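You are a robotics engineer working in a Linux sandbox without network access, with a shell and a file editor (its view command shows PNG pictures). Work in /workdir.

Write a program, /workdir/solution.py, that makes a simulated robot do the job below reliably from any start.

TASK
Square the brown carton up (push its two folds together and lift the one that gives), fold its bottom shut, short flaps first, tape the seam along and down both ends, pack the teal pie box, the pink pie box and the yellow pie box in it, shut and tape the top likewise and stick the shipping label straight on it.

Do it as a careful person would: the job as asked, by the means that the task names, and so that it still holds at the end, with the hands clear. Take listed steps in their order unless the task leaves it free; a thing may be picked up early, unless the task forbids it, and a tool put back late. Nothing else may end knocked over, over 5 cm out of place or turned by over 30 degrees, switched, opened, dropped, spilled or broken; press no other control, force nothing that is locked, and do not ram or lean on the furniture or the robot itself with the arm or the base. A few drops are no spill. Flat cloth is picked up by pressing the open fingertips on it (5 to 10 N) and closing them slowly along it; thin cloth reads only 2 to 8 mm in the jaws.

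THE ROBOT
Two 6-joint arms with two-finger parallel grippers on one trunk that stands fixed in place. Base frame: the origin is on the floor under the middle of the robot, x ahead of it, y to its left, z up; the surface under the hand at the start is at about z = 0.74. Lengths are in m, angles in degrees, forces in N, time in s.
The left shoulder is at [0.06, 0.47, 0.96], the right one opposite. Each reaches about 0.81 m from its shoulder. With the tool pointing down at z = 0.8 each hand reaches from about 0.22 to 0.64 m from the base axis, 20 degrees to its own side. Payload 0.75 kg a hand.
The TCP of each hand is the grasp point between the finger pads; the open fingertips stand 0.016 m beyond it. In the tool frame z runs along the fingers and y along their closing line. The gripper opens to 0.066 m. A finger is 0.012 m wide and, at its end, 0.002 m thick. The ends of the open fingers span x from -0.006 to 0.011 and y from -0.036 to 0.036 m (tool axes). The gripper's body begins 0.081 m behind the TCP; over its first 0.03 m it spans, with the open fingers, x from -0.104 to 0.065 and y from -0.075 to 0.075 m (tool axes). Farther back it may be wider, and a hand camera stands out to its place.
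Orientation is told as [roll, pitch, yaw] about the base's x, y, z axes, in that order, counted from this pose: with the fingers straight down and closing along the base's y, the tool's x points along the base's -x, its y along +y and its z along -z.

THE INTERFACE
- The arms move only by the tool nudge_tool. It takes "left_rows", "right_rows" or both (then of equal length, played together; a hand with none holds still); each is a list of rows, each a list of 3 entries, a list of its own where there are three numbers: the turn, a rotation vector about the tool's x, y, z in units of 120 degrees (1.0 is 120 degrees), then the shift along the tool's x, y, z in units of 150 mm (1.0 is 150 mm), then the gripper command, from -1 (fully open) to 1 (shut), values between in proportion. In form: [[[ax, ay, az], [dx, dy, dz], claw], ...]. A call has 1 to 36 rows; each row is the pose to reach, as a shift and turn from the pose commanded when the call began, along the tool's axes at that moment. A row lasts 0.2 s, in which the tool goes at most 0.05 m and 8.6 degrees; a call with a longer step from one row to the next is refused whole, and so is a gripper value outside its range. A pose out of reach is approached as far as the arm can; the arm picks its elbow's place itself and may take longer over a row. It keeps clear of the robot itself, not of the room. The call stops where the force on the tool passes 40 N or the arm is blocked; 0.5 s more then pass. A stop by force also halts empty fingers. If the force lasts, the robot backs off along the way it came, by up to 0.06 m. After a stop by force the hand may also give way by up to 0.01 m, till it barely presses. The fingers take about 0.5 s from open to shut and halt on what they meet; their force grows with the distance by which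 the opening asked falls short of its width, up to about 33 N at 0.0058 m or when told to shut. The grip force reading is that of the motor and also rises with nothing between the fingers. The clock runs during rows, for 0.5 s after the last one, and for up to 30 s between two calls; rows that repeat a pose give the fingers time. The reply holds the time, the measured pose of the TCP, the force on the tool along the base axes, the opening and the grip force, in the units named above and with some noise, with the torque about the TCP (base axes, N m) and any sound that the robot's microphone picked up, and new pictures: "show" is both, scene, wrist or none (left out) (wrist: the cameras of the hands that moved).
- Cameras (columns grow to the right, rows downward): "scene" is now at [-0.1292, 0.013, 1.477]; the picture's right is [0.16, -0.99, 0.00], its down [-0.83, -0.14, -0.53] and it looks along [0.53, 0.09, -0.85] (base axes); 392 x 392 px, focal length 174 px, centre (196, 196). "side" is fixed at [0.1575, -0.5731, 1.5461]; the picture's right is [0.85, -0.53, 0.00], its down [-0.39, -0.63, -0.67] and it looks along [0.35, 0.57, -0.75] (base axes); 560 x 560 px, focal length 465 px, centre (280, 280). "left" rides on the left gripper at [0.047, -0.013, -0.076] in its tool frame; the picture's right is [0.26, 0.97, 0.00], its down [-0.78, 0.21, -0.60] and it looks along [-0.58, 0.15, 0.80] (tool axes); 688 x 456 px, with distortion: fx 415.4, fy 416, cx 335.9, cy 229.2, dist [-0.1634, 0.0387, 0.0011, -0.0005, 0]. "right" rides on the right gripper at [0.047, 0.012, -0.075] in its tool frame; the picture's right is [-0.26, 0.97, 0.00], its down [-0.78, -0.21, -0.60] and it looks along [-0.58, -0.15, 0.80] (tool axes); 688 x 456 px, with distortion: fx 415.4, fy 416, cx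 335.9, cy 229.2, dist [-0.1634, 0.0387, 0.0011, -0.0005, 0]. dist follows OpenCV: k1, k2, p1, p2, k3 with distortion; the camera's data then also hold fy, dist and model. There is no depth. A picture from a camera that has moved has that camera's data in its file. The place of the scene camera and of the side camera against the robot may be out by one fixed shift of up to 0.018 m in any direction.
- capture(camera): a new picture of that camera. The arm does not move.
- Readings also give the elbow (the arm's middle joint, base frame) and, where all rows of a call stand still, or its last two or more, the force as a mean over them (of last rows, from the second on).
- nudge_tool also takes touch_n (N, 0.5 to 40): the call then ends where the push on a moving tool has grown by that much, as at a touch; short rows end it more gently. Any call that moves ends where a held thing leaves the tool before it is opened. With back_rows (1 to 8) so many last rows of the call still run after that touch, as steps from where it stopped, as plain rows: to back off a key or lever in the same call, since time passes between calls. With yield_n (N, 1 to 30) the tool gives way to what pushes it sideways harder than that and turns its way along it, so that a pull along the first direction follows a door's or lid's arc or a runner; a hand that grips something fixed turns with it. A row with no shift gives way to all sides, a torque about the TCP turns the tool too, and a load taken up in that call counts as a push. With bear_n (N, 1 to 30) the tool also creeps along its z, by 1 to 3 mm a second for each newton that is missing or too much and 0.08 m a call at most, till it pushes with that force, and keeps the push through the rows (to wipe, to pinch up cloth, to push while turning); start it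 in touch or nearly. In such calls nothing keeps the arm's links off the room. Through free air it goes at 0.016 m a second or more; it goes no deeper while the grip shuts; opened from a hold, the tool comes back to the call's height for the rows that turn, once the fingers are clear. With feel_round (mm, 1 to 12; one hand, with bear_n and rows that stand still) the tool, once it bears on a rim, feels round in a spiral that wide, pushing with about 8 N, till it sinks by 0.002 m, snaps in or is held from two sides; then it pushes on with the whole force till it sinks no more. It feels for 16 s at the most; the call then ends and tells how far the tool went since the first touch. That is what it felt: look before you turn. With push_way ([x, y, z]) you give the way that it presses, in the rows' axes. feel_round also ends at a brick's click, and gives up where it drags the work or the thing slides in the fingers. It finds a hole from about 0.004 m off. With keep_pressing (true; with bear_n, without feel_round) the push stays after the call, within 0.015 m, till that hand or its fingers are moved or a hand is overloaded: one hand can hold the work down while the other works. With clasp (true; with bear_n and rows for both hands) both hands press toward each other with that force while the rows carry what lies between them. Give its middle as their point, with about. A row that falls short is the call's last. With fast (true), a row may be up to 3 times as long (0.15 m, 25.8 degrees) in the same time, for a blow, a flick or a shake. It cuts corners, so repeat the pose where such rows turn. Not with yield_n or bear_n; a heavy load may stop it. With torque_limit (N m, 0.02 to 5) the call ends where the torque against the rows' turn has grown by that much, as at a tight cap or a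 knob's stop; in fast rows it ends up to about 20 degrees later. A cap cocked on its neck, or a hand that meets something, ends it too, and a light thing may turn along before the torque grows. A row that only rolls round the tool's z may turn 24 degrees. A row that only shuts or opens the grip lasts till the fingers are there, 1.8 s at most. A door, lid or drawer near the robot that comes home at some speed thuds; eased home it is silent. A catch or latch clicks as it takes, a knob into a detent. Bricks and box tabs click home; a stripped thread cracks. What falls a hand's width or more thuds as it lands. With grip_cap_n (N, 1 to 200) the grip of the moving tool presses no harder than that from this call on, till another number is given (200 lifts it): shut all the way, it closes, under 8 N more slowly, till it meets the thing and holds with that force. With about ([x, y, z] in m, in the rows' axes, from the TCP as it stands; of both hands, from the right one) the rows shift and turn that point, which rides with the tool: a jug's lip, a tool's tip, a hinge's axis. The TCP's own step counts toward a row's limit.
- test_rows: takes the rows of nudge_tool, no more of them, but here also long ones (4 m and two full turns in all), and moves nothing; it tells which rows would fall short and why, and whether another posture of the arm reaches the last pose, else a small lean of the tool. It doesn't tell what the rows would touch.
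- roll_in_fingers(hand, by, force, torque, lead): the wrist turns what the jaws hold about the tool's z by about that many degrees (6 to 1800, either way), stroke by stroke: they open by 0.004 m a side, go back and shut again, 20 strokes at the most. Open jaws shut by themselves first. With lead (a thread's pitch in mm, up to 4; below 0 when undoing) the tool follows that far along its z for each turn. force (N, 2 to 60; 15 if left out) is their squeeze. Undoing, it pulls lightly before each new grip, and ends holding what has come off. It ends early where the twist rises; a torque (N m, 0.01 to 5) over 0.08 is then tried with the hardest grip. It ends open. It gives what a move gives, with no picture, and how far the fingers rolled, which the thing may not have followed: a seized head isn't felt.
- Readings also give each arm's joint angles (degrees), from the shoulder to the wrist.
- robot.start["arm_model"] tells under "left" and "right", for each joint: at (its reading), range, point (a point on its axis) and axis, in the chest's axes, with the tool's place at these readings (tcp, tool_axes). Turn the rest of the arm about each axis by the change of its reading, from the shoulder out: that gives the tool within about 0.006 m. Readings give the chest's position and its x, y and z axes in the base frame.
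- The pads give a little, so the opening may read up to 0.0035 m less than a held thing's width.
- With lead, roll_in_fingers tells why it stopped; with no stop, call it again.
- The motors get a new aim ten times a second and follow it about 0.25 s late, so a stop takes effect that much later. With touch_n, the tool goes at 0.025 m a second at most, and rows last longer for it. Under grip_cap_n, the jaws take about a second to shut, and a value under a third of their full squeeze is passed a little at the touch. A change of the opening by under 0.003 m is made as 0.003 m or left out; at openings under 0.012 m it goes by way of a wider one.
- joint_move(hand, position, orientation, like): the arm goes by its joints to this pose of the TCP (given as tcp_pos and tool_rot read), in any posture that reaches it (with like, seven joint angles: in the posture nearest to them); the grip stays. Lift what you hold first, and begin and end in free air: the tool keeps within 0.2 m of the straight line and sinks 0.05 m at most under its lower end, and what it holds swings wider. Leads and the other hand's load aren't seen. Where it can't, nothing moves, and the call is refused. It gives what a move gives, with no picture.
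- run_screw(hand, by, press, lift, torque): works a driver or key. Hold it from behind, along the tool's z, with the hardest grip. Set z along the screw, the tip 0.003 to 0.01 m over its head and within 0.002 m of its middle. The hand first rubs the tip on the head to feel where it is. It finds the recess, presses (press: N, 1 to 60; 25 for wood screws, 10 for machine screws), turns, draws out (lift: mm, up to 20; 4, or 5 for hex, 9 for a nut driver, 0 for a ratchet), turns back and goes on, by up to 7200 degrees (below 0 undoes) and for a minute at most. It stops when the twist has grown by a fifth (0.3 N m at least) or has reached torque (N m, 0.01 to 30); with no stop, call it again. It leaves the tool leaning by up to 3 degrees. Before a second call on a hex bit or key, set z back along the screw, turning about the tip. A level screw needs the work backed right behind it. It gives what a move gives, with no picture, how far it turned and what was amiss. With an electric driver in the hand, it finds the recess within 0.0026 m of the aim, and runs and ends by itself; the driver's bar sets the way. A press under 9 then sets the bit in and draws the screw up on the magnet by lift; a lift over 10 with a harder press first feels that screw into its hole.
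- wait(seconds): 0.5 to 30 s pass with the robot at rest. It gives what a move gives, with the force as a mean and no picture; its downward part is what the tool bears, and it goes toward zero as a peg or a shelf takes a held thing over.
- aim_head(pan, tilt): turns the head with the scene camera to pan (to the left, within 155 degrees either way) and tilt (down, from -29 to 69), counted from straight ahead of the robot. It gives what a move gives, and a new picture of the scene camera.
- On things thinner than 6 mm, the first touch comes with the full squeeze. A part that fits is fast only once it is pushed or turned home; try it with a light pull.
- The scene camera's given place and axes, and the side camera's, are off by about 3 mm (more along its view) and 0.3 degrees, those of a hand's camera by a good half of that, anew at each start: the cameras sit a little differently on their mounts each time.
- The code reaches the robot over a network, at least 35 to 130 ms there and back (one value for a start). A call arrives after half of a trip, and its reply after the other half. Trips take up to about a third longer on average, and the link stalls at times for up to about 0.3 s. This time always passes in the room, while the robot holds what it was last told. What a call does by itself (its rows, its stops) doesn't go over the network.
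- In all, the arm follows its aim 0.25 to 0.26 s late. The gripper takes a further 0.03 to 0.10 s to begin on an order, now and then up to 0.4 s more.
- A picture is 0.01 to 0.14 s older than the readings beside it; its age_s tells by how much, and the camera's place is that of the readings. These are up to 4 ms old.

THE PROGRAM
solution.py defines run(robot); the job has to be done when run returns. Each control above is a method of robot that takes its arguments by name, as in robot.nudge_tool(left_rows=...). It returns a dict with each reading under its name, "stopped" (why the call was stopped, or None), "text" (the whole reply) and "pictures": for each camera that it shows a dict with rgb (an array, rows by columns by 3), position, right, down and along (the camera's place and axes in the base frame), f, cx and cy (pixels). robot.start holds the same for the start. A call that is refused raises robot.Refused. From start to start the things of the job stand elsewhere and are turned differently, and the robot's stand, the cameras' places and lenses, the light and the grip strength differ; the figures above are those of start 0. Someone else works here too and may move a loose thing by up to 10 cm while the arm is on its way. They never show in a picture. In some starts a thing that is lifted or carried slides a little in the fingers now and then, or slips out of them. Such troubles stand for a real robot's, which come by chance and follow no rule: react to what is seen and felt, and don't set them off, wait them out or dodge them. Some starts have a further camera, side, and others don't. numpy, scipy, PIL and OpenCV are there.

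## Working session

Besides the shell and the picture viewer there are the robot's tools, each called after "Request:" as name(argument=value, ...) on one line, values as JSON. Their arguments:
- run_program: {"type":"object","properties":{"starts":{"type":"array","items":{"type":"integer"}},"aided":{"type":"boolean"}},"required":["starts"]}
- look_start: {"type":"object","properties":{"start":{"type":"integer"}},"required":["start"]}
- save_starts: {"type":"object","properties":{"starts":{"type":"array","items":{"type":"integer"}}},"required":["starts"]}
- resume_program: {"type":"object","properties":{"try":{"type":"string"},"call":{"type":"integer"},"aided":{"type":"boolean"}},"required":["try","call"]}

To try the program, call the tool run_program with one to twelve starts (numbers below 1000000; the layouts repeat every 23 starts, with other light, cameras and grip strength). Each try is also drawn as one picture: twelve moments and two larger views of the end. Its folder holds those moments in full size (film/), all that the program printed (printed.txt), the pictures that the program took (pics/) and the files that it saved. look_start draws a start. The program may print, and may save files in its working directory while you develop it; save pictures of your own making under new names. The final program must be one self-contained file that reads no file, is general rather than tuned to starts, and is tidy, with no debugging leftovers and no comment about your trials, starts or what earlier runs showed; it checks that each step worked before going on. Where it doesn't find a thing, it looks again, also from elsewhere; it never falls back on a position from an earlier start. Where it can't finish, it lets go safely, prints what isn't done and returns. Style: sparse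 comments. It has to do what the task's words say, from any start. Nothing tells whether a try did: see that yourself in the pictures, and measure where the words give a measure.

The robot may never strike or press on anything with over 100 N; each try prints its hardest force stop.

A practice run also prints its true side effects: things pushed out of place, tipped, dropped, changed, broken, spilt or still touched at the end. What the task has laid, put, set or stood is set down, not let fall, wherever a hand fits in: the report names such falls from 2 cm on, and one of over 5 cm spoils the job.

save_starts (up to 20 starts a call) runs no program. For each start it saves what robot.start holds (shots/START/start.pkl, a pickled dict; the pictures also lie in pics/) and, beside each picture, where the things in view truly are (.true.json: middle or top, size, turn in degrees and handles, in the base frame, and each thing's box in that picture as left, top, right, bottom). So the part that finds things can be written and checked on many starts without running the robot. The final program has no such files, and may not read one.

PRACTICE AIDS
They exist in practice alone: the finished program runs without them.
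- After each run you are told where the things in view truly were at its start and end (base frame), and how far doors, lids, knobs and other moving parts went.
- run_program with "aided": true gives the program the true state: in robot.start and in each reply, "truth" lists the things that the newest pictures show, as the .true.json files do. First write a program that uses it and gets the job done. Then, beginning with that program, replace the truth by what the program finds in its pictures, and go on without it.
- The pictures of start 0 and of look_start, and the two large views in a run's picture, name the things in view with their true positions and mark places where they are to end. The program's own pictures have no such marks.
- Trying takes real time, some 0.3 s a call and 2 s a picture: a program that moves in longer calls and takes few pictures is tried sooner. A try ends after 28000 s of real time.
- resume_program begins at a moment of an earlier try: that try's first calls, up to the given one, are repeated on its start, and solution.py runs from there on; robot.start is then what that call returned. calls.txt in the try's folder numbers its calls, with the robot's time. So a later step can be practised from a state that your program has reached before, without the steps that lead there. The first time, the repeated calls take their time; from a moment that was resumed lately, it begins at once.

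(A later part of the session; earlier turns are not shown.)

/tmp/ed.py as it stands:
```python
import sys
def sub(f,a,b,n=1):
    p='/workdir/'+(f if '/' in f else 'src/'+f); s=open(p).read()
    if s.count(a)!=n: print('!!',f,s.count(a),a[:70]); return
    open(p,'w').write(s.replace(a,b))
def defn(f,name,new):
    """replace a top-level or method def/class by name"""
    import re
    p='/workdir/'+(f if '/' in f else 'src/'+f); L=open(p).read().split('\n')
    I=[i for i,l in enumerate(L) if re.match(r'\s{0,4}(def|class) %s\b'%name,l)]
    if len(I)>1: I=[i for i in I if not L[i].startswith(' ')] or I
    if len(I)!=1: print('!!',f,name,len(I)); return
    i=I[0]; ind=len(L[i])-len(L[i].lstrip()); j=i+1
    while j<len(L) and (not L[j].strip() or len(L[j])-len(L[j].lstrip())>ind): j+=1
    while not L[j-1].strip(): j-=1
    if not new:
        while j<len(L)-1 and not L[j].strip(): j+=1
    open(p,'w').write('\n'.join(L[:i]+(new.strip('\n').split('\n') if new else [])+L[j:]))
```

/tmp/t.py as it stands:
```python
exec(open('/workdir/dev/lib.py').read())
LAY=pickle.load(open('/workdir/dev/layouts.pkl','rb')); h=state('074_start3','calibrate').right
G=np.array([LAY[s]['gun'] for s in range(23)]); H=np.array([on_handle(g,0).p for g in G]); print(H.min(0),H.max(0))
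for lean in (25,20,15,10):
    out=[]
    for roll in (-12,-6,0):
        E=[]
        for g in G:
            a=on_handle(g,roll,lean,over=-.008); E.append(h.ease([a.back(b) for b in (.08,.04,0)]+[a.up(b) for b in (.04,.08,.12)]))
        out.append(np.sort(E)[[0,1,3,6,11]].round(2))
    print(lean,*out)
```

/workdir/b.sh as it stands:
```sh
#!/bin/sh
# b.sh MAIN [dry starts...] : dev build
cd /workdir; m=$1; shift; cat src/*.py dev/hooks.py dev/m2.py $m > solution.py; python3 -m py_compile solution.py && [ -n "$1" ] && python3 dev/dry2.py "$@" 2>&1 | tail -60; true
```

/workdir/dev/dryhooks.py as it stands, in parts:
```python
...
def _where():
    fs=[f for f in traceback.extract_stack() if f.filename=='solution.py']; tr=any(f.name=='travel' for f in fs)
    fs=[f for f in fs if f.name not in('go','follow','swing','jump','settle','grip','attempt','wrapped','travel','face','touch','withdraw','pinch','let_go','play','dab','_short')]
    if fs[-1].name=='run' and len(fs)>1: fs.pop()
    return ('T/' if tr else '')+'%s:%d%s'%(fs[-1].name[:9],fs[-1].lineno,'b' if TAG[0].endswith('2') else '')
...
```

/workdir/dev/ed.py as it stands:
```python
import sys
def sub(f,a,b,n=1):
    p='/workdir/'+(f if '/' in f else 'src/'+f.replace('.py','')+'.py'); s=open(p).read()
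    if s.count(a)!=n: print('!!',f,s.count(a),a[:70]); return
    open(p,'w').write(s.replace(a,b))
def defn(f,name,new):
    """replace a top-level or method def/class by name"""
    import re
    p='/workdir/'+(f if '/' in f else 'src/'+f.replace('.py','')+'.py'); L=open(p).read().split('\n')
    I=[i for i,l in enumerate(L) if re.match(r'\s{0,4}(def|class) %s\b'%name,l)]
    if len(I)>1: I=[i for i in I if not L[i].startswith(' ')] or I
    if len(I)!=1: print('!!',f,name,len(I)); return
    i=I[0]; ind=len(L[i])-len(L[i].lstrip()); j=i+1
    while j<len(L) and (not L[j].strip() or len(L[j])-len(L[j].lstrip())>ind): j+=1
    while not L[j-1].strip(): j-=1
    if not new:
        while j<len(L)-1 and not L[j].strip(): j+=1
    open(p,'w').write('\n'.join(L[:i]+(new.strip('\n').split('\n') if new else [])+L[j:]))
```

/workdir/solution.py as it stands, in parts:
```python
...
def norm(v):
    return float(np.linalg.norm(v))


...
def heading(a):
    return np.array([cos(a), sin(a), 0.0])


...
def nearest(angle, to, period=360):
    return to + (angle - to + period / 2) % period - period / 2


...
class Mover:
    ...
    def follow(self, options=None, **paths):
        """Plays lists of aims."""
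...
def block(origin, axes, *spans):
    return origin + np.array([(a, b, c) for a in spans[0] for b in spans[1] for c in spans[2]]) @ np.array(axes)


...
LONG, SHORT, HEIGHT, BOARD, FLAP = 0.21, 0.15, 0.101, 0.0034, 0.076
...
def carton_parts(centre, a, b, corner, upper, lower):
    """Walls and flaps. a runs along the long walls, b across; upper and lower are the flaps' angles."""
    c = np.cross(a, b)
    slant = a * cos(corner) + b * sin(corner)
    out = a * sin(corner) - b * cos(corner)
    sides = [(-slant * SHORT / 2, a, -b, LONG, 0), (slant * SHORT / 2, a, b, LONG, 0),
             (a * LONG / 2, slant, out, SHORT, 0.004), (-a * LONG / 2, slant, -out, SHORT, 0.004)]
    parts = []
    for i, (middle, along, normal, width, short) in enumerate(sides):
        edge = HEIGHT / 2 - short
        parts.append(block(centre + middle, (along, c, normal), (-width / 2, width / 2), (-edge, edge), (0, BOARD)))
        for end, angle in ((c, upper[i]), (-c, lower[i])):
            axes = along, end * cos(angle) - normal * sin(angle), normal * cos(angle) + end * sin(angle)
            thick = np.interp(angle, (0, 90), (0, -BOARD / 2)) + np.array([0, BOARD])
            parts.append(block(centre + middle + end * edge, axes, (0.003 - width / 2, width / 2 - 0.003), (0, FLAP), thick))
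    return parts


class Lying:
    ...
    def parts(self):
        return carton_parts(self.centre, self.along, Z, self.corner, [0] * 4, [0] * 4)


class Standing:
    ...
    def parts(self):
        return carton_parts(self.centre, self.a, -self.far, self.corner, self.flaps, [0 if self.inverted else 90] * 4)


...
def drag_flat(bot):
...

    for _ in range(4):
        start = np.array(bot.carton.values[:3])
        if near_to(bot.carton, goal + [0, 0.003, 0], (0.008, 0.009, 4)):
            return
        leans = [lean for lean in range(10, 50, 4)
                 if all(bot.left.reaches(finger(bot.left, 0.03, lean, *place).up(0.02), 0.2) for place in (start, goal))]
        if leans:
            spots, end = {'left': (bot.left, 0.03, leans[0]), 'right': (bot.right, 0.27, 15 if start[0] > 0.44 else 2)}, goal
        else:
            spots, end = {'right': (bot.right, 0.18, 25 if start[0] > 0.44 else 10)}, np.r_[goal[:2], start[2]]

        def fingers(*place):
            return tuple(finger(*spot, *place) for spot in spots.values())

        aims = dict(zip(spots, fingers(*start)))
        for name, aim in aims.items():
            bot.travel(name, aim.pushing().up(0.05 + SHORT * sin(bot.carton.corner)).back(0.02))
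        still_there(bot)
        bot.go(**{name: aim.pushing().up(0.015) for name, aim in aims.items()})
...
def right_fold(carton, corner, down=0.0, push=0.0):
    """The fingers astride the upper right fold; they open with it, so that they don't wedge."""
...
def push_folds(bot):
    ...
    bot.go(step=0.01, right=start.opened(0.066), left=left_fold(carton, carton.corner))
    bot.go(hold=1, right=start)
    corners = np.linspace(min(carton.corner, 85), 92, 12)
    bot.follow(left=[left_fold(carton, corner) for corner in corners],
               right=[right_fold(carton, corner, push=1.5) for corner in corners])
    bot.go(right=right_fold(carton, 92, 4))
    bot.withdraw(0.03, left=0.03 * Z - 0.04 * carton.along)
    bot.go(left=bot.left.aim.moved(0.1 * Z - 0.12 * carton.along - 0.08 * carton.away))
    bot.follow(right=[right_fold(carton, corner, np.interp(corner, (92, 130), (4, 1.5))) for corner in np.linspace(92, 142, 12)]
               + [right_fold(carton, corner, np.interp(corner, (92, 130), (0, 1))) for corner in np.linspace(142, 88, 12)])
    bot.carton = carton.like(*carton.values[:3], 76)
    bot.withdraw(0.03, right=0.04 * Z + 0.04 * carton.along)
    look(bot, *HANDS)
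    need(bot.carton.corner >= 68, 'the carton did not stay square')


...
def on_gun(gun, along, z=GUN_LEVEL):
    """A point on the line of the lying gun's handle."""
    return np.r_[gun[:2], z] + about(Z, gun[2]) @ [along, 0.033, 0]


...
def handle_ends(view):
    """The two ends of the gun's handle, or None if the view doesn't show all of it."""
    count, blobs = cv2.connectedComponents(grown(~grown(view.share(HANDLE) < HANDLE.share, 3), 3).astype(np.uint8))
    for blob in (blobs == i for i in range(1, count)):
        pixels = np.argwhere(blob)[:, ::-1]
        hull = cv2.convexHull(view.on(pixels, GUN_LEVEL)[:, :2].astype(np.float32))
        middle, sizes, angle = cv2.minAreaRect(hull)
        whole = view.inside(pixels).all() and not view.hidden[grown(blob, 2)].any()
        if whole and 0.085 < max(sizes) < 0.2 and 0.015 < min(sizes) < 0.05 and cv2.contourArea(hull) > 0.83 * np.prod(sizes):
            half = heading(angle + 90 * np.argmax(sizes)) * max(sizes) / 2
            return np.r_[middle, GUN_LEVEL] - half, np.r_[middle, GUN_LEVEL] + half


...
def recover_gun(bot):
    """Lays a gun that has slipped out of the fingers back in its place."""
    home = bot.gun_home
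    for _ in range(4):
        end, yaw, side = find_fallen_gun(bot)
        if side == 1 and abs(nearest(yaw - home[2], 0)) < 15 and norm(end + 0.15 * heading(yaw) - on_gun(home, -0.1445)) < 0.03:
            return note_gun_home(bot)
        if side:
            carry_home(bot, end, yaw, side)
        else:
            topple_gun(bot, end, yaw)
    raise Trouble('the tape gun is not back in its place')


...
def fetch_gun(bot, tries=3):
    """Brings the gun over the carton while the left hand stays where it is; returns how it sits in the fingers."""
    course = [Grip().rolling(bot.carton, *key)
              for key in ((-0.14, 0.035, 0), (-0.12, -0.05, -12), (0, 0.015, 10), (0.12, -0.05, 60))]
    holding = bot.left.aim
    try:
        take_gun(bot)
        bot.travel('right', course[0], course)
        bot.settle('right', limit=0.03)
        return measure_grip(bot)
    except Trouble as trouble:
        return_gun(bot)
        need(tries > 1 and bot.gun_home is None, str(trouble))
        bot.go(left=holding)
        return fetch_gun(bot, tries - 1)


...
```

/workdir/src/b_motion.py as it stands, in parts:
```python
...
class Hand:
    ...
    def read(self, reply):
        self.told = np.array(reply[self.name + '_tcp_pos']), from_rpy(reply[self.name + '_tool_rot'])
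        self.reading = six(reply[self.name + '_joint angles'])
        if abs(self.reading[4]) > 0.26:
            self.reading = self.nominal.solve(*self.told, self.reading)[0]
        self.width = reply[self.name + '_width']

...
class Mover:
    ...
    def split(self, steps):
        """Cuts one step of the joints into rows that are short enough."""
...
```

```bash
cd /workdir && cat src/a_base.py; sed -n '1,20p' src/b_motion.py; sed -n '/^class Mover/,$p' src/b_motion.py; sed -n '50,$p' src/d_carton.py
```

```text
"""Squares up a flat carton, tapes its bottom, packs three pie boxes, tapes its top and labels it.

Lengths are in metres, forces in newtons, joint angles in radians and all other angles in degrees.
"""
from contextlib import suppress
from dataclasses import dataclass, field, replace
from functools import partial
from itertools import product

import cv2
import numpy as np
from scipy.ndimage import binary_fill_holes
from scipy.spatial.transform import Rotation

HANDS = ('left', 'right')
X, Y, Z = np.eye(3)
ZERO = np.zeros(3)
TABLE = 0.74
TIP = 0.017


class Trouble(Exception):
    """A step did not turn out as it should."""


def need(condition, what):
    if not condition:
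        raise Trouble(what)


def sin(a):
    return np.sin(np.radians(a))


def cos(a):
    return np.cos(np.radians(a))


def norm(v):
    return float(np.linalg.norm(v))


def unit(v):
    return np.asarray(v, float) / norm(v)


def heading(a):
    return np.array([cos(a), sin(a), 0.0])


def bearing(v):
    return float(np.degrees(np.arctan2(v[1], v[0])))


def nearest(angle, to, period=360):
    return to + (angle - to + period / 2) % period - period / 2


def rot(vector):
    return cv2.Rodrigues(np.asarray(vector, float))[0]


def rotvec(R):
    return Rotation.from_matrix(R).as_rotvec()


def about(axis, angle):
    return rot(axis * np.radians(angle))


def frame(z, y):
    z = unit(z)
    y = unit(y - z * (y @ z))
    return np.column_stack([np.cross(y, z), y, z])


def from_rpy(angles):
    return Rotation.from_euler('xyz', angles, degrees=True).as_matrix() * [-1, 1, -1]


def to_rpy(R):
    return Rotation.from_matrix(R * [-1, 1, -1]).as_euler('xyz', degrees=True)


def leaning(tilt, toward, across=False, flip=1):
    """Fingers tilted from straight down toward a heading; the jaws close in that plane or across it."""
    d = heading(toward)
    jaws = np.cross(Z, d) if across else d * cos(tilt) + Z * sin(tilt)
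    return frame(d * sin(tilt) - Z * cos(tilt), flip * jaws)


@dataclass(frozen=True)
class Aim:
    """Where a hand is to be: TCP, tool axes, opening (None keeps it) and the force it exerts."""
    p: np.ndarray
    R: np.ndarray
    w: float = None
    F: np.ndarray = field(default_factory=lambda: ZERO)

    def moved(self, by):
        return replace(self, p=self.p + by)

    def up(self, by):
        return self.moved(Z * by)

    def back(self, by):
        return self.moved(-self.R[:, 2] * by)

    def opened(self, w):
        return replace(self, w=w)

    def pushing(self, F=ZERO):
        return replace(self, F=np.asarray(F, float))


def tip(p, R, w=None, F=ZERO, x=0.0, y=0.0):
    """The aim that puts the point (x, y) of the fingertips' plane at p."""
    return Aim(p - R @ [x, y, TIP], R, w, F)


def sweep_of(pose, keys, step=0.02, turn=5):
    """Samples pose(*key) between the keys; pose gives an aim or a tuple of aims."""
    out = []
    for k0, k1 in zip(keys, keys[1:]):
        k0, k1 = np.array(k0, float), np.array(k1, float)
        ends = zip(np.atleast_1d(pose(*k0)), np.atleast_1d(pose(*k1)))
        n = 1 + int(max(max(norm(a.p - b.p) / step, np.degrees(norm(rotvec(a.R.T @ b.R))) / turn) for a, b in ends))
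        out += [pose(*k) for k in np.linspace(k0, k1, n + 1)[1:]]
    return out


# ---------------------------------------------------------------- arms

def spin(t):
    c, s = np.cos(t), np.sin(t)
    return np.array([[c, -s, 0], [s, c, 0], [0, 0, 1]])


def bend(t):
    c, s = np.cos(t), np.sin(t)
    return np.array([[c, 0, s], [0, 1, 0], [-s, 0, c]])


def six(values):
    return np.radians(np.delete(values, 2, axis=0))


class Arm:
    """Kinematics of one six-joint arm; base is the tilt of its mounting."""
    UPPER = np.array([0.05955, 0, 0.3])
    FORE = 0.3
    HAND = 0.1998

    def __init__(self, model, chest):
        self.range = six(model['range'])
        self.sense = np.sign(model['axis'][0][2])
        self.shoulder, self.base = np.add(model['point'][1], chest), np.eye(3)

    def chain(self, q):
        """TCP, tool axes, elbow and wrist."""
        upper = self.base @ spin(self.sense * q[0]) @ bend(q[1])
        elbow = self.shoulder + upper @ self.UPPER
        fore = upper @ bend(q[2])
        wrist = elbow + fore[:, 2] * self.FORE
        R = fore @ spin(self.sense * q[3]) @ bend(q[4]) @ spin(self.sense * q[5])
        return wrist + R[:, 2] * self.HAND, R, elbow, wrist

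    def pose(self, q):
        return self.chain(q)[:2]

    def axes(self, q):
        """Each joint's axis and a point on it."""
        _, R, elbow, wrist = self.chain(q)
        s = self.sense
        waist = self.base @ spin(s * q[0])
        fore = waist @ bend(q[1] + q[2]) @ spin(s * q[3])
        return (np.array([s * waist[:, 2], waist[:, 1], waist[:, 1], s * fore[:, 2], fore[:, 1], s * R[:, 2]]),
                np.array([self.shoulder, self.shoulder, elbow, wrist, wrist, wrist]))

    def solve(self, p, R, near, bends=(1, -1)):
        """The joints nearest to near with the wrist bent one of these ways, and their margin (below 0 out of reach)."""
        d = (p - R[:, 2] * self.HAND - self.shoulder) @ self.base
        upper, crook = norm(self.UPPER), np.arctan2(self.UPPER[0], self.UPPER[2])
        c = (d @ d - upper ** 2 - self.FORE ** 2) / (2 * upper * self.FORE)
        e = np.arccos(np.clip(c, -1, 0.988))
        waist = np.arctan2(d[1], d[0])
        q2 = np.arctan2(norm(d[:2]), d[2]) - np.arctan2(self.FORE * np.sin(e), upper + self.FORE * np.cos(e)) - crook
        W = (self.base @ spin(waist) @ bend(q2 + e + crook)).T @ R
        options = []
        for f in bends:
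            q4, q5 = np.arctan2(f * W[1, 2], f * W[0, 2]), f * np.arccos(np.clip(W[2, 2], -1, 1))
            V = (spin(q4) @ bend(q5)).T @ W
            q = np.array([waist, q2, e + crook, q4, q5, np.arctan2(V[1, 0], V[0, 0])])
            q[[0, 3, 5]] *= self.sense
            q[[3, 5]] = nearest(q[[3, 5]], near[[3, 5]], 2 * np.pi)
            options.append(q)
        q = min(options, key=lambda q: abs(q - near)[3:].sum())
        return q, min(self.room(q).min(), e if c < 0.988 else 5 * (0.988 - c))

    def room(self, q):
        return np.minimum(q - self.range[:, 0], self.range[:, 1] - q)


def lattice(*spans):
    axes = [np.linspace(a, b, 2 + int((b - a) / 0.018)) for a, b in spans]
    return np.stack(np.meshgrid(*axes), -1).reshape(-1, 3)


FINGER = np.concatenate([lattice(x, y, (z, z)) for x, y, z in [
    ((-0.004, 0.006), (0, 0.002), TIP), ((-0.01, 0.011), (0, 0.008), 0.002), ((-0.016, 0.017), (0, 0.014), -0.014),
    ((-0.022, 0.022), (0.003, 0.02), -0.03), ((-0.028, 0.028), (0.006, 0.027), -0.045),
    ((-0.028, 0.028), (0.006, 0.027), -0.06)]])
FINGER = np.unique(FINGER, axis=0)
GRIPPER = [lattice((-0.022, 0.022), (-0.076, 0.076), (-0.096, -0.072)),
           lattice((0.035, 0.058), (-0.033, 0.033), (-0.09, -0.068)),
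           lattice((-0.12, -0.04), (-0.024, 0.024), (-0.135, -0.095))]


def gripper_points(aim):
    finger = FINGER + Y * aim.w / 2
    return aim.p + np.concatenate([finger, finger * [1, -1, 1], *GRIPPER]) @ aim.R.T


class Mover:
    """Turns aims into rows for the robot."""

    def __init__(self, robot):
        self.robot = robot
        self.hands = {name: Hand(name, robot.start) for name in HANDS}
        self.left, self.right = self.hands['left'], self.hands['right']

    def call(self, control, **arguments):
        try:
            reply = getattr(self.robot, control)(**arguments)
        except self.robot.Refused as refusal:
            raise Trouble('a move was refused: %s' % refusal)
        stopped = reply.get('stopped')
        for hand in self.hands.values():
            hand.read(reply)
            if stopped:
                hand.halt()
        need(not stopped, 'a move was stopped: %s' % stopped)

    def run(self, paths, **options):
        """Plays lists of (joints, opening, force), one list for each hand that moves."""
        length = max(map(len, paths.values()))
        orders = {}
        for name, path in paths.items():
            hand = self.hands[name]
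            orders[name] = [np.r_[hand.nominal.solve(*hand.sent, hand.q)[0], hand.w]]
            for item in path + path[-1:] * (length - len(path)):
                hand.advance(*item)
                orders[name].append(np.r_[hand.order(), hand.w])
        rows = [row for i in range(length) for row in self.split({n: o[i:i + 2] for n, o in orders.items()})]
        try:
            for first in range(0, len(rows), 36):
                self.send(rows[first:first + 36], options)
        except Trouble:
            for name in paths:
                self.hands[name].halt()
            raise

    def split(self, steps):
        """Cuts one step of the joints into rows that are short enough."""
        count = 1 + int(max(abs(b - a).max() for a, b in steps.values()) / 0.25)
        while True:
            poses = {name: [(*self.hands[name].nominal.pose(v[:6]), b[6]) for v in np.linspace(a, b, count + 1)]
                     for name, (a, b) in steps.items()}
            if all(norm(u[0] - v[0]) < 0.048 and norm(rotvec(u[1].T @ v[1])) < 0.145
                   for path in poses.values() for u, v in zip(path, path[1:])):
                return [{name: path[i + 1] for name, path in poses.items()} for i in range(count)]
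            count += 1

    def send(self, rows, options):
        arguments = {}
        for name in rows[0]:
            p0, R0 = self.hands[name].sent
            arguments[name + '_rows'] = [
                [(np.degrees(rotvec(R0.T @ R)) / 120).tolist(), (R0.T @ (p - p0) / 0.15).tolist(),
                 float(np.clip(1 - w / 0.033, -1, 1))] for p, R, w in (row[name] for row in rows)]
            self.hands[name].sent = rows[-1][name][:2]
        self.call('nudge_tool', **arguments, **options)

    def follow(self, options=None, **paths):
        """Plays lists of aims."""
        joints = {}
        for name, path in paths.items():
            arm, q = self.hands[name].arm, self.hands[name].q
            joints[name] = []
            for aim in path:
                q, margin = arm.solve(aim.p, aim.R, q)
                need(margin > -1, 'the %s hand cannot reach its place' % name)
                joints[name].append((q, aim.w, aim.F))
        self.run(joints, **(options or {}))

    def go(self, step=0.035, turn=7, hold=0, options=None, **aims):
        """Straight lines to the aims, with the forces ramped gently."""
        starts = {name: self.hands[name].aim for name in aims}
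        count = 1
        for name, b in aims.items():
            a = starts[name]
            count = max(count, norm(b.p - a.p) / step, np.degrees(norm(rotvec(a.R.T @ b.R))) / turn,
                        norm(b.F - a.F) / (2 if norm(b.F) < 7 else 1.2))
        shares = np.r_[np.linspace(0, 1, int(np.ceil(count)) + 1)[1:], np.ones(hold)]
        paths = {}
        for name, b in aims.items():
            a = starts[name]
            w = rotvec(a.R.T @ b.R)
            paths[name] = [Aim(a.p + (b.p - a.p) * k, a.R @ rot(w * k), b.w, a.F + (b.F - a.F) * k) for k in shares]
        self.follow(options, **paths)

    def swing(self, hand, q, w=None):
        """Goes straight by the joints; rows cannot pass the wrist's straight posture, so short jumps do that."""
        path = np.linspace(hand.q, q, 3 + int(abs(q - hand.q).max() / 0.12))
        first = last = 0
        if hand.q[4] * q[4] < 0:
            straight = np.flatnonzero(abs(path[:, 4]) < 0.25)
            first, last = straight[0], straight[-1]
        if first:
            self.run({hand.name: [(v, None, ZERO) for v in path[1:first + 1]]})
        for i in range(last, first, -6)[::-1]:
            self.jump(hand, path[i])
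        if last < len(path) - 1:
            self.run({hand.name: [(path[i], w if i >= len(path) - 3 else None, ZERO) for i in range(last + 1, len(path))]})

    def jump(self, hand, q):
        """A move by the joints that also passes the wrist's straight posture and sets the command anew."""
        hand.advance(q, None, ZERO)
        order = hand.order()
        p, R = hand.nominal.pose(order)
        try:
            self.call('joint_move', hand=hand.name, position=p.tolist(), orientation=to_rpy(R).tolist(),
                      like=np.insert(np.degrees(order), 2, 0).tolist())
        except Trouble:
            hand.halt()
            raise
        hand.sent, hand.lost = (p, R), False

    def settle(self, *names, within=0.0015, tries=3, limit=0.014):
        """Corrects what friction has left of a free move."""
        for _ in range(tries):
            misses = {hand: norm(hand.now.p - hand.aim.p) for hand in map(self.hands.get, names)}
            need(max(misses.values()) < limit, 'a hand met something on its way')
            off = [hand for hand, miss in misses.items() if miss > within]
            if not off:
                return
            for hand in off:
                error = hand.q - hand.joints
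                large = abs(error) > 0.0015
                hand.bias = hand.bias + error * large * (hand.way * np.sign(error) > 0.9)
                hand.way = np.where(large, np.sign(error), hand.way)
            self.run({hand.name: [(hand.q, hand.w, hand.F)] * 2 for hand in off})

    def grip(self, name, w, hold=2, **options):
        self.go(hold=hold, options=options, **{name: self.hands[name].aim.opened(w)})


    """The carton on end: the middle and heading of its upper opening, its corner's angle and its upper flaps."""

    def __init__(self, x, y, yaw, corner, *flaps, inverted):
        self.values = (x, y, yaw, corner, *flaps)
        self.x, self.y, self.yaw, self.corner, self.flaps, self.inverted = x, y, yaw, corner, flaps, inverted
        self.a, self.far = heading(yaw), heading(yaw - 90)
        self.top = np.array([x, y, TABLE + HEIGHT + (FLAP if inverted else BOARD / 2)])
        self.centre = self.at(0, 0, -HEIGHT / 2)
        self.shut = min(flaps) > 75
        self.spread = 0.02, 0.02, 6, 6 if inverted else 1, 1, 1, 1, 1

    def at(self, along, far=0.0, height=0.0):
        return self.top + self.a * along + self.far * far + Z * height

    def like(self, *values):
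        return Standing(*values, *self.values[len(values):], inverted=self.inverted)

    def with_flaps(self, far=None, near=None, left=None, right=None):
        flaps = [old if new is None else new for old, new in zip(self.flaps, (far, near, left, right))]
        return self.like(*self.values[:4], *flaps)

    def facing(self, yaw):
        """The same carton, described with the heading that is nearest to yaw."""
        same = abs(nearest(self.yaw, yaw) - yaw) <= 90
        flaps = self.flaps if same else [self.flaps[i] for i in (NEAR, FAR, RIGHT, LEFT)]
        return self.like(self.x, self.y, nearest(self.yaw, yaw, 180), self.corner, *flaps)

    def variants(self):
        return [self.with_flaps(*flaps) for flaps in
                ((0, 0, 0, 0), (0, 0, 60, 60), (40, 0, 85, 85), (48, 48, 88, 88), (90, 90, 90, 90))]

    def parts(self):
        return carton_parts(self.centre, self.a, -self.far, self.corner, self.flaps, [0 if self.inverted else 90] * 4)


def flap_axes(out, angle):
    """The way from a flap's hinge to its edge, and its outer normal; out is the wall's."""
    return Z * cos(angle) - out * sin(angle), out * cos(angle) + Z * sin(angle)
```

```bash
cd /workdir && cat src/*.py > /tmp/final.py && python3 - <<'E'
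import ast,re,collections
s=open('/tmp/final.py').read(); t=ast.parse(s)
loads=collections.Counter()
for n in ast.walk(t):
    if isinstance(n,ast.Name) and isinstance(n.ctx,ast.Load): loads[n.id]+=1
    if isinstance(n,ast.Attribute) and isinstance(n.ctx,ast.Load): loads[n.attr]+=1
for n in ast.walk(t):
    if isinstance(n,(ast.FunctionDef,ast.ClassDef)) and not loads[n.name] and not n.name.startswith('__'): print('unused def',n.name,n.lineno)
    if isinstance(n,ast.Name) and isinstance(n.ctx,ast.Store) and not loads[n.id] and n.id!='_': print('unused name',n.id,n.lineno)
    if isinstance(n,ast.Attribute) and isinstance(n.ctx,ast.Store) and not loads[n.attr]: print('unused attr',n.attr,n.lineno)
    if isinstance(n,(ast.Import,ast.ImportFrom)):
        for a in n.names:
            if not loads[a.asname or a.name]: print('unused import',a.name)
    if isinstance(n,ast.FunctionDef):
        used={m.id for m in ast.walk(n) if isinstance(m,ast.Name) and isinstance(m.ctx,ast.Load)}
        for a in n.args.args+n.args.kwonlyargs:
            if a.arg not in used and a.arg!='self': print('unused arg',n.name,a.arg)
        for m in ast.walk(n):
            if isinstance(m,ast.Name) and isinstance(m.ctx,ast.Store) and m.id not in used and m.id!='_': print('unused local',n.name,m.id)
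for i,l in enumerate(s.split('\n')):
    if len(l)>124: print(i+1,len(l),l.strip()[:60])
print(re.findall(r'.*(?:truth|start \d|trial|debug|TODO).*',s))
E
python3 -m pyflakes /tmp/final.py 2>&1 | head -3; python3 -m pycodestyle --max-line-length=130 /tmp/final.py 2>&1 | head
```

```text
811 125 parts.append(block(centre + middle + end * edge, axes, (0.00
1417 125 spots, end = {'left': (bot.left, 0.03, leans[0]), 'right': (
1525 128 bot.follow(right=[right_fold(carton, corner, np.interp(corne
1904 126 if whole and 0.085 < max(sizes) < 0.2 and 0.015 < min(sizes)
1995 128 if side == 1 and abs(nearest(yaw - home[2], 0)) < 15 and nor
[]
python3.13: No module named pyflakes
python3.13: No module named pycodestyle
```

```bash
cd /workdir && python3 - <<'E'
exec(open('/workdir/dev/ed.py').read())
sub('d_carton','''            thick = np.interp(angle, (0, 90), (0, -BOARD / 2)) + np.array([0, BOARD])
            parts.append(block(centre + middle + end * edge, axes, (0.003 - width / 2, width / 2 - 0.003), (0, FLAP), thick))''','''            half, thick = width / 2 - 0.003, np.interp(angle, (0, 90), (0, -BOARD / 2)) + np.array([0, BOARD])
            parts.append(block(centre + middle + end * edge, axes, (-half, half), (0, FLAP), thick))''')
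sub('h_square','''            spots, end = {'left': (bot.left, 0.03, leans[0]), 'right': (bot.right, 0.27, 15 if start[0] > 0.44 else 2)}, goal
        else:
            spots, end = {'right': (bot.right, 0.18, 25 if start[0] > 0.44 else 10)}, np.r_[goal[:2], start[2]]
''','''            spots = {'left': (bot.left, 0.03, leans[0]), 'right': (bot.right, 0.27, 15 if start[0] > 0.44 else 2)}
        else:
            spots = {'right': (bot.right, 0.18, 25 if start[0] > 0.44 else 10)}
        end = goal if leans else np.r_[goal[:2], start[2]]
''')
sub('h_square','''    bot.follow(right=[right_fold(carton, corner, np.interp(corner, (92, 130), (4, 1.5))) for corner in np.linspace(92, 142, 12)]
               + [right_fold(carton, corner, np.interp(corner, (92, 130), (0, 1))) for corner in np.linspace(142, 88, 12)])
''','''    over = [right_fold(carton, corner, np.interp(corner, (92, 130), (4, 1.5))) for corner in np.linspace(92, 142, 12)]
    back = [right_fold(carton, corner, np.interp(corner, (92, 130), (0, 1))) for corner in np.linspace(142, 88, 12)]
    bot.follow(right=over + back)
''')
sub('j_tape','''        if whole and 0.085 < max(sizes) < 0.2 and 0.015 < min(sizes) < 0.05 and cv2.contourArea(hull) > 0.83 * np.prod(sizes):
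''','''        oblong = cv2.contourArea(hull) > 0.83 * np.prod(sizes)
        if whole and oblong and 0.085 < max(sizes) < 0.2 and 0.015 < min(sizes) < 0.05:
''')
sub('j_tape','''        if side == 1 and abs(nearest(yaw - home[2], 0)) < 15 and norm(end + 0.15 * heading(yaw) - on_gun(home, -0.1445)) < 0.03:
''','''        off = norm(end + 0.15 * heading(yaw) - on_gun(home, -0.1445))
        if side == 1 and abs(nearest(yaw - home[2], 0)) < 15 and off < 0.03:
''')
sub('m_main','''        except Trouble as trouble:
            print''','''        except (Trouble, ValueError, IndexError, cv2.error) as trouble:
            print''')
E
cat > final.sh <<'E'
#!/bin/sh
cd /workdir; python3 - <<'P'
import glob,re
s='\n\n\n'.join(open(f).read().strip('\n') for f in sorted(glob.glob('src/*.py')))+'\n'
s=re.sub(r'\n{4,}','\n\n\n',s); compile(s,'solution.py','exec'); open('solution.py','w').write(s); print(s.count('\n'),max(map(len,s.split('\n'))))
P
E
chmod +x final.sh; cat dev/t.py | cut -c1-220
```

```text
DROPS = [0]; _travel = Bot.travel; _ffg = find_fallen_gun; _rec = recover_gun
def travel(s, name, aim, then=()):
    h = s.hands[name]
    if name == 'right' and h.weight > 4 and not DRY:
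        if DROPS[0] >= 3: raise Stop
        k = RNG.uniform(*[(0.3, 0.7), (0, 0.15), (0.1, 0.8)][DROPS[0]]); DROPS[0] += 1
        q = h.q + (h.posture(aim, then) - h.q) * k
        s.swing(h, q); log('DROP at', round(k, 2), h.now.p)
        with suppress(Trouble): s.grip('right', 0.04, 4)
        raise Trouble('dropped')
    _travel(s, name, aim, then)
Bot.travel = travel
def find_fallen_gun(bot):
    TAG[0] = 'recover'; r = _ffg(bot); t = TRUTH['red tape gun'][0]
    log('FALLEN', r, '| true', t['centre'], t['yaw'], {k: v for k, v in t.items() if 'tilt' in k or 'tip' in k}); return r
def recover_gun(bot):
    _rec(bot); log('RECOVERED')
def run(robot):
    global RNG; RNG = np.random.default_rng(int(robot.start['left_tcp_pos'][0] * 1e4))
    stages(Bot(Spy(robot)), troubles=5)
```

```bash
cd /workdir && ./b.sh dev/t.py 4 | cut -c1-100
```

```text
4 c0 
    _travel(s, name, aim, then)
    ~~~~~~~^^^^^^^^^^^^^^^^^^^^
  File "solution.py", line 2664, in travel
    _travel(s, name, aim, then)
    ~~~~~~~^^^^^^^^^^^^^^^^^^^^
  [Previous line repeated 987 more times]
RecursionError: maximum recursion depth exceeded
```

Request:
run_program(starts=[22,4,17], aided=true)

```text
start 22: the program ran to its end; ended at 856 s after 475 calls; force stops 4, the hardest at 50 N; side effects: tool tray was pushed out of place; order carton back bottom is still touched; order carton front bottom is still touched; picture: runs/090_start22/film.png
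truly, at the start (base frame, m): brown carton middle [0.465, -0.065, 0.742], turned -90.0 degrees; pie box middle [0.43, 0.125, 0.762], turned 0.0 degrees; brown carton inside top [0.42, -0.065, 0.818], turned -90.0 degrees; pie box middle [0.43, 0.205, 0.762], turned 0.0 degrees; pie box middle [0.43, 0.285, 0.762], turned 0.0 degrees; shipping label middle [0.62, 0.16, 0.815], turned -90.0 degrees; order tray middle [0.43, 0.205, 0.745], turned -90.0 degrees; brown carton left bottom flap middle [0.38, -0.035, 0.748], turned to 0.0 degrees (shut 90.0, open 0.0); brown carton front bottom flap middle [0.376, -0.065, 0.742], turned to 0.0 degrees (shut 90.0, open 0.0); brown carton back bottom flap middle [0.376, -0.215, 0.751], turned to 0.0 degrees (shut 90.0, open 0.0); brown carton left wall middle [0.465, -0.035, 0.748], turned to 2.0 degrees (shut 90.0, open 0.0); brown carton right bottom flap middle [0.38, -0.245, 0.744], turned to -0.0 degrees (shut 90.0, open 0.0); brown carton back wall middle [0.465, -0.215, 0.751], turned to 178.0 degrees (shut 90.0, open 0.0); brown carton right wall middle [0.465, -0.245, 0.744], turned to 2.0 degrees (shut 90.0, open 0.0); label feeder middle [0.646, 0.16, 0.777], turned -90.0 degrees; brown carton left top flap middle [0.55, -0.035, 0.748], turned to 0.0 degrees (shut 90.0, open 0.0)
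truly, at the end (base frame, m): brown carton middle [0.354, -0.184, 0.866], turned -29.0 degrees; pie box middle [0.43, 0.125, 0.762], turned 0.0 degrees; brown carton inside top [0.391, -0.117, 0.911], turned -29.0 degrees; pie box middle [0.43, 0.205, 0.762], turned 0.0 degrees; pie box middle [0.43, 0.285, 0.762], turned 0.0 degrees; shipping label middle [0.62, 0.16, 0.815], turned -90.0 degrees; brown carton left bottom flap middle [0.333, -0.087, 0.913], turned to 90.0 degrees (shut 90.0, open 0.0); brown carton back bottom flap middle [0.416, -0.087, 0.917], turned to 90.3 degrees (shut 90.0, open 0.0); brown carton front bottom flap middle [0.372, -0.151, 0.917], turned to 90.3 degrees (shut 90.0, open 0.0); brown carton left wall middle [0.301, -0.067, 0.866], turned to 87.4 degrees (shut 90.0, open 0.0); brown carton back wall middle [0.434, -0.053, 0.866], turned to 92.6 degrees (shut 90.0, open 0.0); brown carton right bottom flap middle [0.455, -0.151, 0.913], turned to 90.0 degrees (shut 90.0, open 0.0); brown carton left top flap middle [0.301, -0.067, 0.781], turned to 0.0 degrees (shut 90.0, open 0.0); brown carton back top flap middle [0.435, -0.051, 0.778], turned to -3.0 degrees (shut 90.0, open 0.0); brown carton right wall middle [0.487, -0.171, 0.866], turned to 87.4 degrees (shut 90.0, open 0.0); brown carton front top flap middle [0.356, -0.181, 0.778], turned to 5.1 degrees (shut 90.0, open 0.0)
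truly, parts that move: brown carton left bottom flap turns from 90 (shut) to 0 (open) degrees: 0 at the start, 0 to 125.8 on the way, 90 at the end; brown carton front bottom flap turns from 90 (shut) to 0 (open) degrees: 0 at the start, -0.6 to 90.3 on the way, 90.3 at the end; brown carton back bottom flap turns from 90 (shut) to 0 (open) degrees: 0 at the start, -1.7 to 90.3 on the way, 90.3 at the end; brown carton left wall turns from 90 (shut) to 0 (open) degrees: 2 at the start, 2 to 124.3 on the way, 87.4 at the end; brown carton right bottom flap turns from 90 (shut) to 0 (open) degrees: -0 at the start, -0 to 108 on the way, 90 at the end; brown carton back wall turns from 90 (shut) to 0 (open) degrees: 178 at the start, 55.7 to 178 on the way, 92.6 at the end; brown carton right wall turns from 90 (shut) to 0 (open) degrees: 2 at the start, 2 to 124.3 on the way, 87.4 at the end; brown carton left top flap turns from 90 (shut) to 0 (open) degrees: 0 at the start, 0 to 0 on the way, 0 at the end
Trouble: dropped.
Trouble: a move was stopped: stopped in row 27 (right hand): the force on the tool passed its limit at 40 N (the readings are from after the stop); the commanded pose is now the measured one.
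Trouble: a move was stopped: stopped in row 17 (right hand): the held thing left the tool; the commanded pose is now the measured one.
Trouble: dropped.
Trouble: dropped.

start 4: the program ran to its end; ended at 817 s after 500 calls; force stops 1, the hardest at 40 N; side effects: order carton back bottom is still touched; order carton front bottom is still touched; picture: runs/090_start4/film.png
truly, at the start (base frame, m): brown carton middle [0.461, -0.075, 0.742], turned -87.0 degrees; pie box middle [0.454, 0.265, 0.762], turned 175.0 degrees; brown carton inside top [0.417, -0.078, 0.818], turned -87.0 degrees; pie box middle [0.447, 0.185, 0.762], turned 175.0 degrees; pie box middle [0.441, 0.106, 0.762], turned 175.0 degrees; shipping label middle [0.625, 0.059, 0.815], turned -72.0 degrees; brown carton left bottom flap middle [0.375, -0.05, 0.748], turned to 0.0 degrees (shut 90.0, open 0.0); order tray middle [0.447, 0.185, 0.745], turned 85.0 degrees; brown carton front bottom flap middle [0.373, -0.081, 0.742], turned to 0.0 degrees (shut 90.0, open 0.0); brown carton back bottom flap middle [0.381, -0.23, 0.751], turned to 0.0 degrees (shut 90.0, open 0.0); brown carton left wall middle [0.459, -0.045, 0.748], turned to 2.0 degrees (shut 90.0, open 0.0); brown carton right bottom flap middle [0.387, -0.26, 0.744], turned to -0.0 degrees (shut 90.0, open 0.0); brown carton back wall middle [0.47, -0.225, 0.751], turned to 178.0 degrees (shut 90.0, open 0.0); brown carton left top flap middle [0.544, -0.04, 0.748], turned to 0.0 degrees (shut 90.0, open 0.0); brown carton right wall middle [0.472, -0.255, 0.744], turned to 2.0 degrees (shut 90.0, open 0.0); brown carton front top flap middle [0.55, -0.07, 0.742], turned to 0.0 degrees (shut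 90.0, open 0.0)
truly, at the end (base frame, m): brown carton middle [0.351, -0.184, 0.866], turned -31.0 degrees; pie box middle [0.454, 0.265, 0.762], turned 175.0 degrees; brown carton inside top [0.391, -0.119, 0.911], turned -31.0 degrees; pie box middle [0.447, 0.185, 0.762], turned 175.0 degrees; pie box middle [0.441, 0.106, 0.762], turned 175.0 degrees; shipping label middle [0.659, 0.109, 0.815], turned -89.0 degrees; brown carton left bottom flap middle [0.335, -0.086, 0.913], turned to 90.0 degrees (shut 90.0, open 0.0); brown carton back bottom flap middle [0.417, -0.089, 0.917], turned to 90.3 degrees (shut 90.0, open 0.0); brown carton front bottom flap middle [0.371, -0.152, 0.917], turned to 90.3 degrees (shut 90.0, open 0.0); brown carton left wall middle [0.303, -0.065, 0.866], turned to 87.4 degrees (shut 90.0, open 0.0); brown carton back wall middle [0.437, -0.057, 0.866], turned to 92.6 degrees (shut 90.0, open 0.0); brown carton right bottom flap middle [0.454, -0.155, 0.913], turned to 90.0 degrees (shut 90.0, open 0.0); brown carton left top flap middle [0.306, -0.067, 0.782], turned to 5.8 degrees (shut 90.0, open 0.0); brown carton right wall middle [0.485, -0.176, 0.866], turned to 87.4 degrees (shut 90.0, open 0.0); brown carton back top flap middle [0.437, -0.057, 0.778], turned to -0.2 degrees (shut 90.0, open 0.0); brown carton front top flap middle [0.352, -0.183, 0.778], turned to 2.4 degrees (shut 90.0, open 0.0)
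truly, parts that move: brown carton left bottom flap turns from 90 (shut) to 0 (open) degrees: 0 at the start, 0 to 124 on the way, 90 at the end; brown carton front bottom flap turns from 90 (shut) to 0 (open) degrees: 0 at the start, 0 to 90.3 on the way, 90.3 at the end; brown carton back bottom flap turns from 90 (shut) to 0 (open) degrees: 0 at the start, -2.2 to 90.3 on the way, 90.3 at the end; brown carton left wall turns from 90 (shut) to 0 (open) degrees: 2 at the start, 2 to 127.1 on the way, 87.4 at the end; brown carton right bottom flap turns from 90 (shut) to 0 (open) degrees: -0 at the start, -0.2 to 107.7 on the way, 90 at the end; brown carton back wall turns from 90 (shut) to 0 (open) degrees: 178 at the start, 52.9 to 178 on the way, 92.6 at the end; brown carton left top flap turns from 90 (shut) to 0 (open) degrees: 0 at the start, 0 to 6.7 on the way, 5.8 at the end; brown carton right wall turns from 90 (shut) to 0 (open) degrees: 2 at the start, 2 to 127.1 on the way, 87.4 at the end
Trouble: dropped.
Trouble: a move was stopped: stopped in row 4 (right hand): the force on the tool passed its limit at 40 N (the readings are from after the stop); the commanded pose is now the measured one.
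Trouble: the tape gun was not found.
Trouble: the tape gun was not found.
Trouble: the tape gun was not found.

start 17: the program ran to its end; ended at 615 s after 416 calls; force stops 0; side effects: none; picture: runs/090_start17/film.png
truly, at the start (base frame, m): brown carton middle [0.454, -0.095, 0.742], turned -94.0 degrees; pie box middle [0.512, 0.239, 0.762], turned 83.0 degrees; brown carton inside top [0.409, -0.092, 0.818], turned -94.0 degrees; pie box middle [0.432, 0.248, 0.762], turned 83.0 degrees; pie box middle [0.353, 0.257, 0.762], turned 83.0 degrees; shipping label middle [0.615, 0.063, 0.815], turned -91.0 degrees; brown carton left bottom flap middle [0.371, -0.059, 0.748], turned to 0.0 degrees (shut 90.0, open 0.0); brown carton front bottom flap middle [0.365, -0.089, 0.742], turned to 0.0 degrees (shut 90.0, open 0.0); brown carton left wall middle [0.456, -0.065, 0.748], turned to 2.0 degrees (shut 90.0, open 0.0); order tray middle [0.432, 0.248, 0.745], turned -7.0 degrees; brown carton back bottom flap middle [0.356, -0.239, 0.751], turned to 0.0 degrees (shut 90.0, open 0.0); brown carton left top flap middle [0.541, -0.07, 0.748], turned to 0.0 degrees (shut 90.0, open 0.0); brown carton back wall middle [0.444, -0.244, 0.751], turned to 178.0 degrees (shut 90.0, open 0.0); brown carton front top flap middle [0.543, -0.1, 0.742], turned to 0.0 degrees (shut 90.0, open 0.0); brown carton right bottom flap middle [0.358, -0.269, 0.744], turned to -0.0 degrees (shut 90.0, open 0.0); brown carton right wall middle [0.442, -0.275, 0.744], turned to 2.0 degrees (shut 90.0, open 0.0)
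truly, at the end (base frame, m): brown carton middle [0.354, -0.184, 0.866], turned -31.0 degrees; pie box middle [0.512, 0.239, 0.762], turned 83.0 degrees; pie box middle [0.432, 0.248, 0.762], turned 83.0 degrees; pie box middle [0.353, 0.257, 0.762], turned 83.0 degrees; shipping label middle [0.616, 0.066, 0.815], turned -92.0 degrees; brown carton front bottom flap middle [0.37, -0.158, 0.94], turned to 53.0 degrees (shut 90.0, open 0.0); brown carton left bottom flap middle [0.338, -0.085, 0.914], turned to 88.8 degrees (shut 90.0, open 0.0); brown carton back bottom flap middle [0.424, -0.082, 0.94], turned to 52.9 degrees (shut 90.0, open 0.0); brown carton left wall middle [0.306, -0.064, 0.866], turned to 87.5 degrees (shut 90.0, open 0.0); brown carton back wall middle [0.44, -0.056, 0.866], turned to 92.5 degrees (shut 90.0, open 0.0); brown carton right bottom flap middle [0.457, -0.154, 0.914], turned to 88.8 degrees (shut 90.0, open 0.0); brown carton left top flap middle [0.309, -0.066, 0.782], turned to 6.1 degrees (shut 90.0, open 0.0); brown carton front top flap middle [0.355, -0.183, 0.778], turned to 1.6 degrees (shut 90.0, open 0.0); brown carton right wall middle [0.488, -0.175, 0.866], turned to 87.5 degrees (shut 90.0, open 0.0); brown carton back top flap middle [0.44, -0.056, 0.778], turned to 0.1 degrees (shut 90.0, open 0.0); brown carton right top flap middle [0.488, -0.175, 0.782], turned to -0.0 degrees (shut 90.0, open 0.0)
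truly, parts that move: brown carton left bottom flap turns from 90 (shut) to 0 (open) degrees: 0 at the start, 0 to 124.1 on the way, 88.8 at the end; brown carton front bottom flap turns from 90 (shut) to 0 (open) degrees: 0 at the start, -0.8 to 90.3 on the way, 53 at the end; brown carton left wall turns from 90 (shut) to 0 (open) degrees: 2 at the start, 2 to 129.6 on the way, 87.5 at the end; brown carton back bottom flap turns from 90 (shut) to 0 (open) degrees: 0 at the start, -6.7 to 90.3 on the way, 52.9 at the end; brown carton left top flap turns from 90 (shut) to 0 (open) degrees: 0 at the start, 0 to 7.5 on the way, 6.1 at the end; brown carton back wall turns from 90 (shut) to 0 (open) degrees: 178 at the start, 50.4 to 178 on the way, 92.5 at the end; brown carton front top flap turns from 90 (shut) to 0 (open) degrees: 0 at the start, -4.9 to 2.4 on the way, 1.6 at the end; brown carton right bottom flap turns from 90 (shut) to 0 (open) degrees: -0 at the start, -0.5 to 109.1 on the way, 88.8 at the end
Trouble: dropped.
Trouble: the fallen tape gun was not found.
Trouble: the fallen tape gun was not found.
Trouble: the fallen tape gun was not found.
Trouble: the fallen tape gun was not found.
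```

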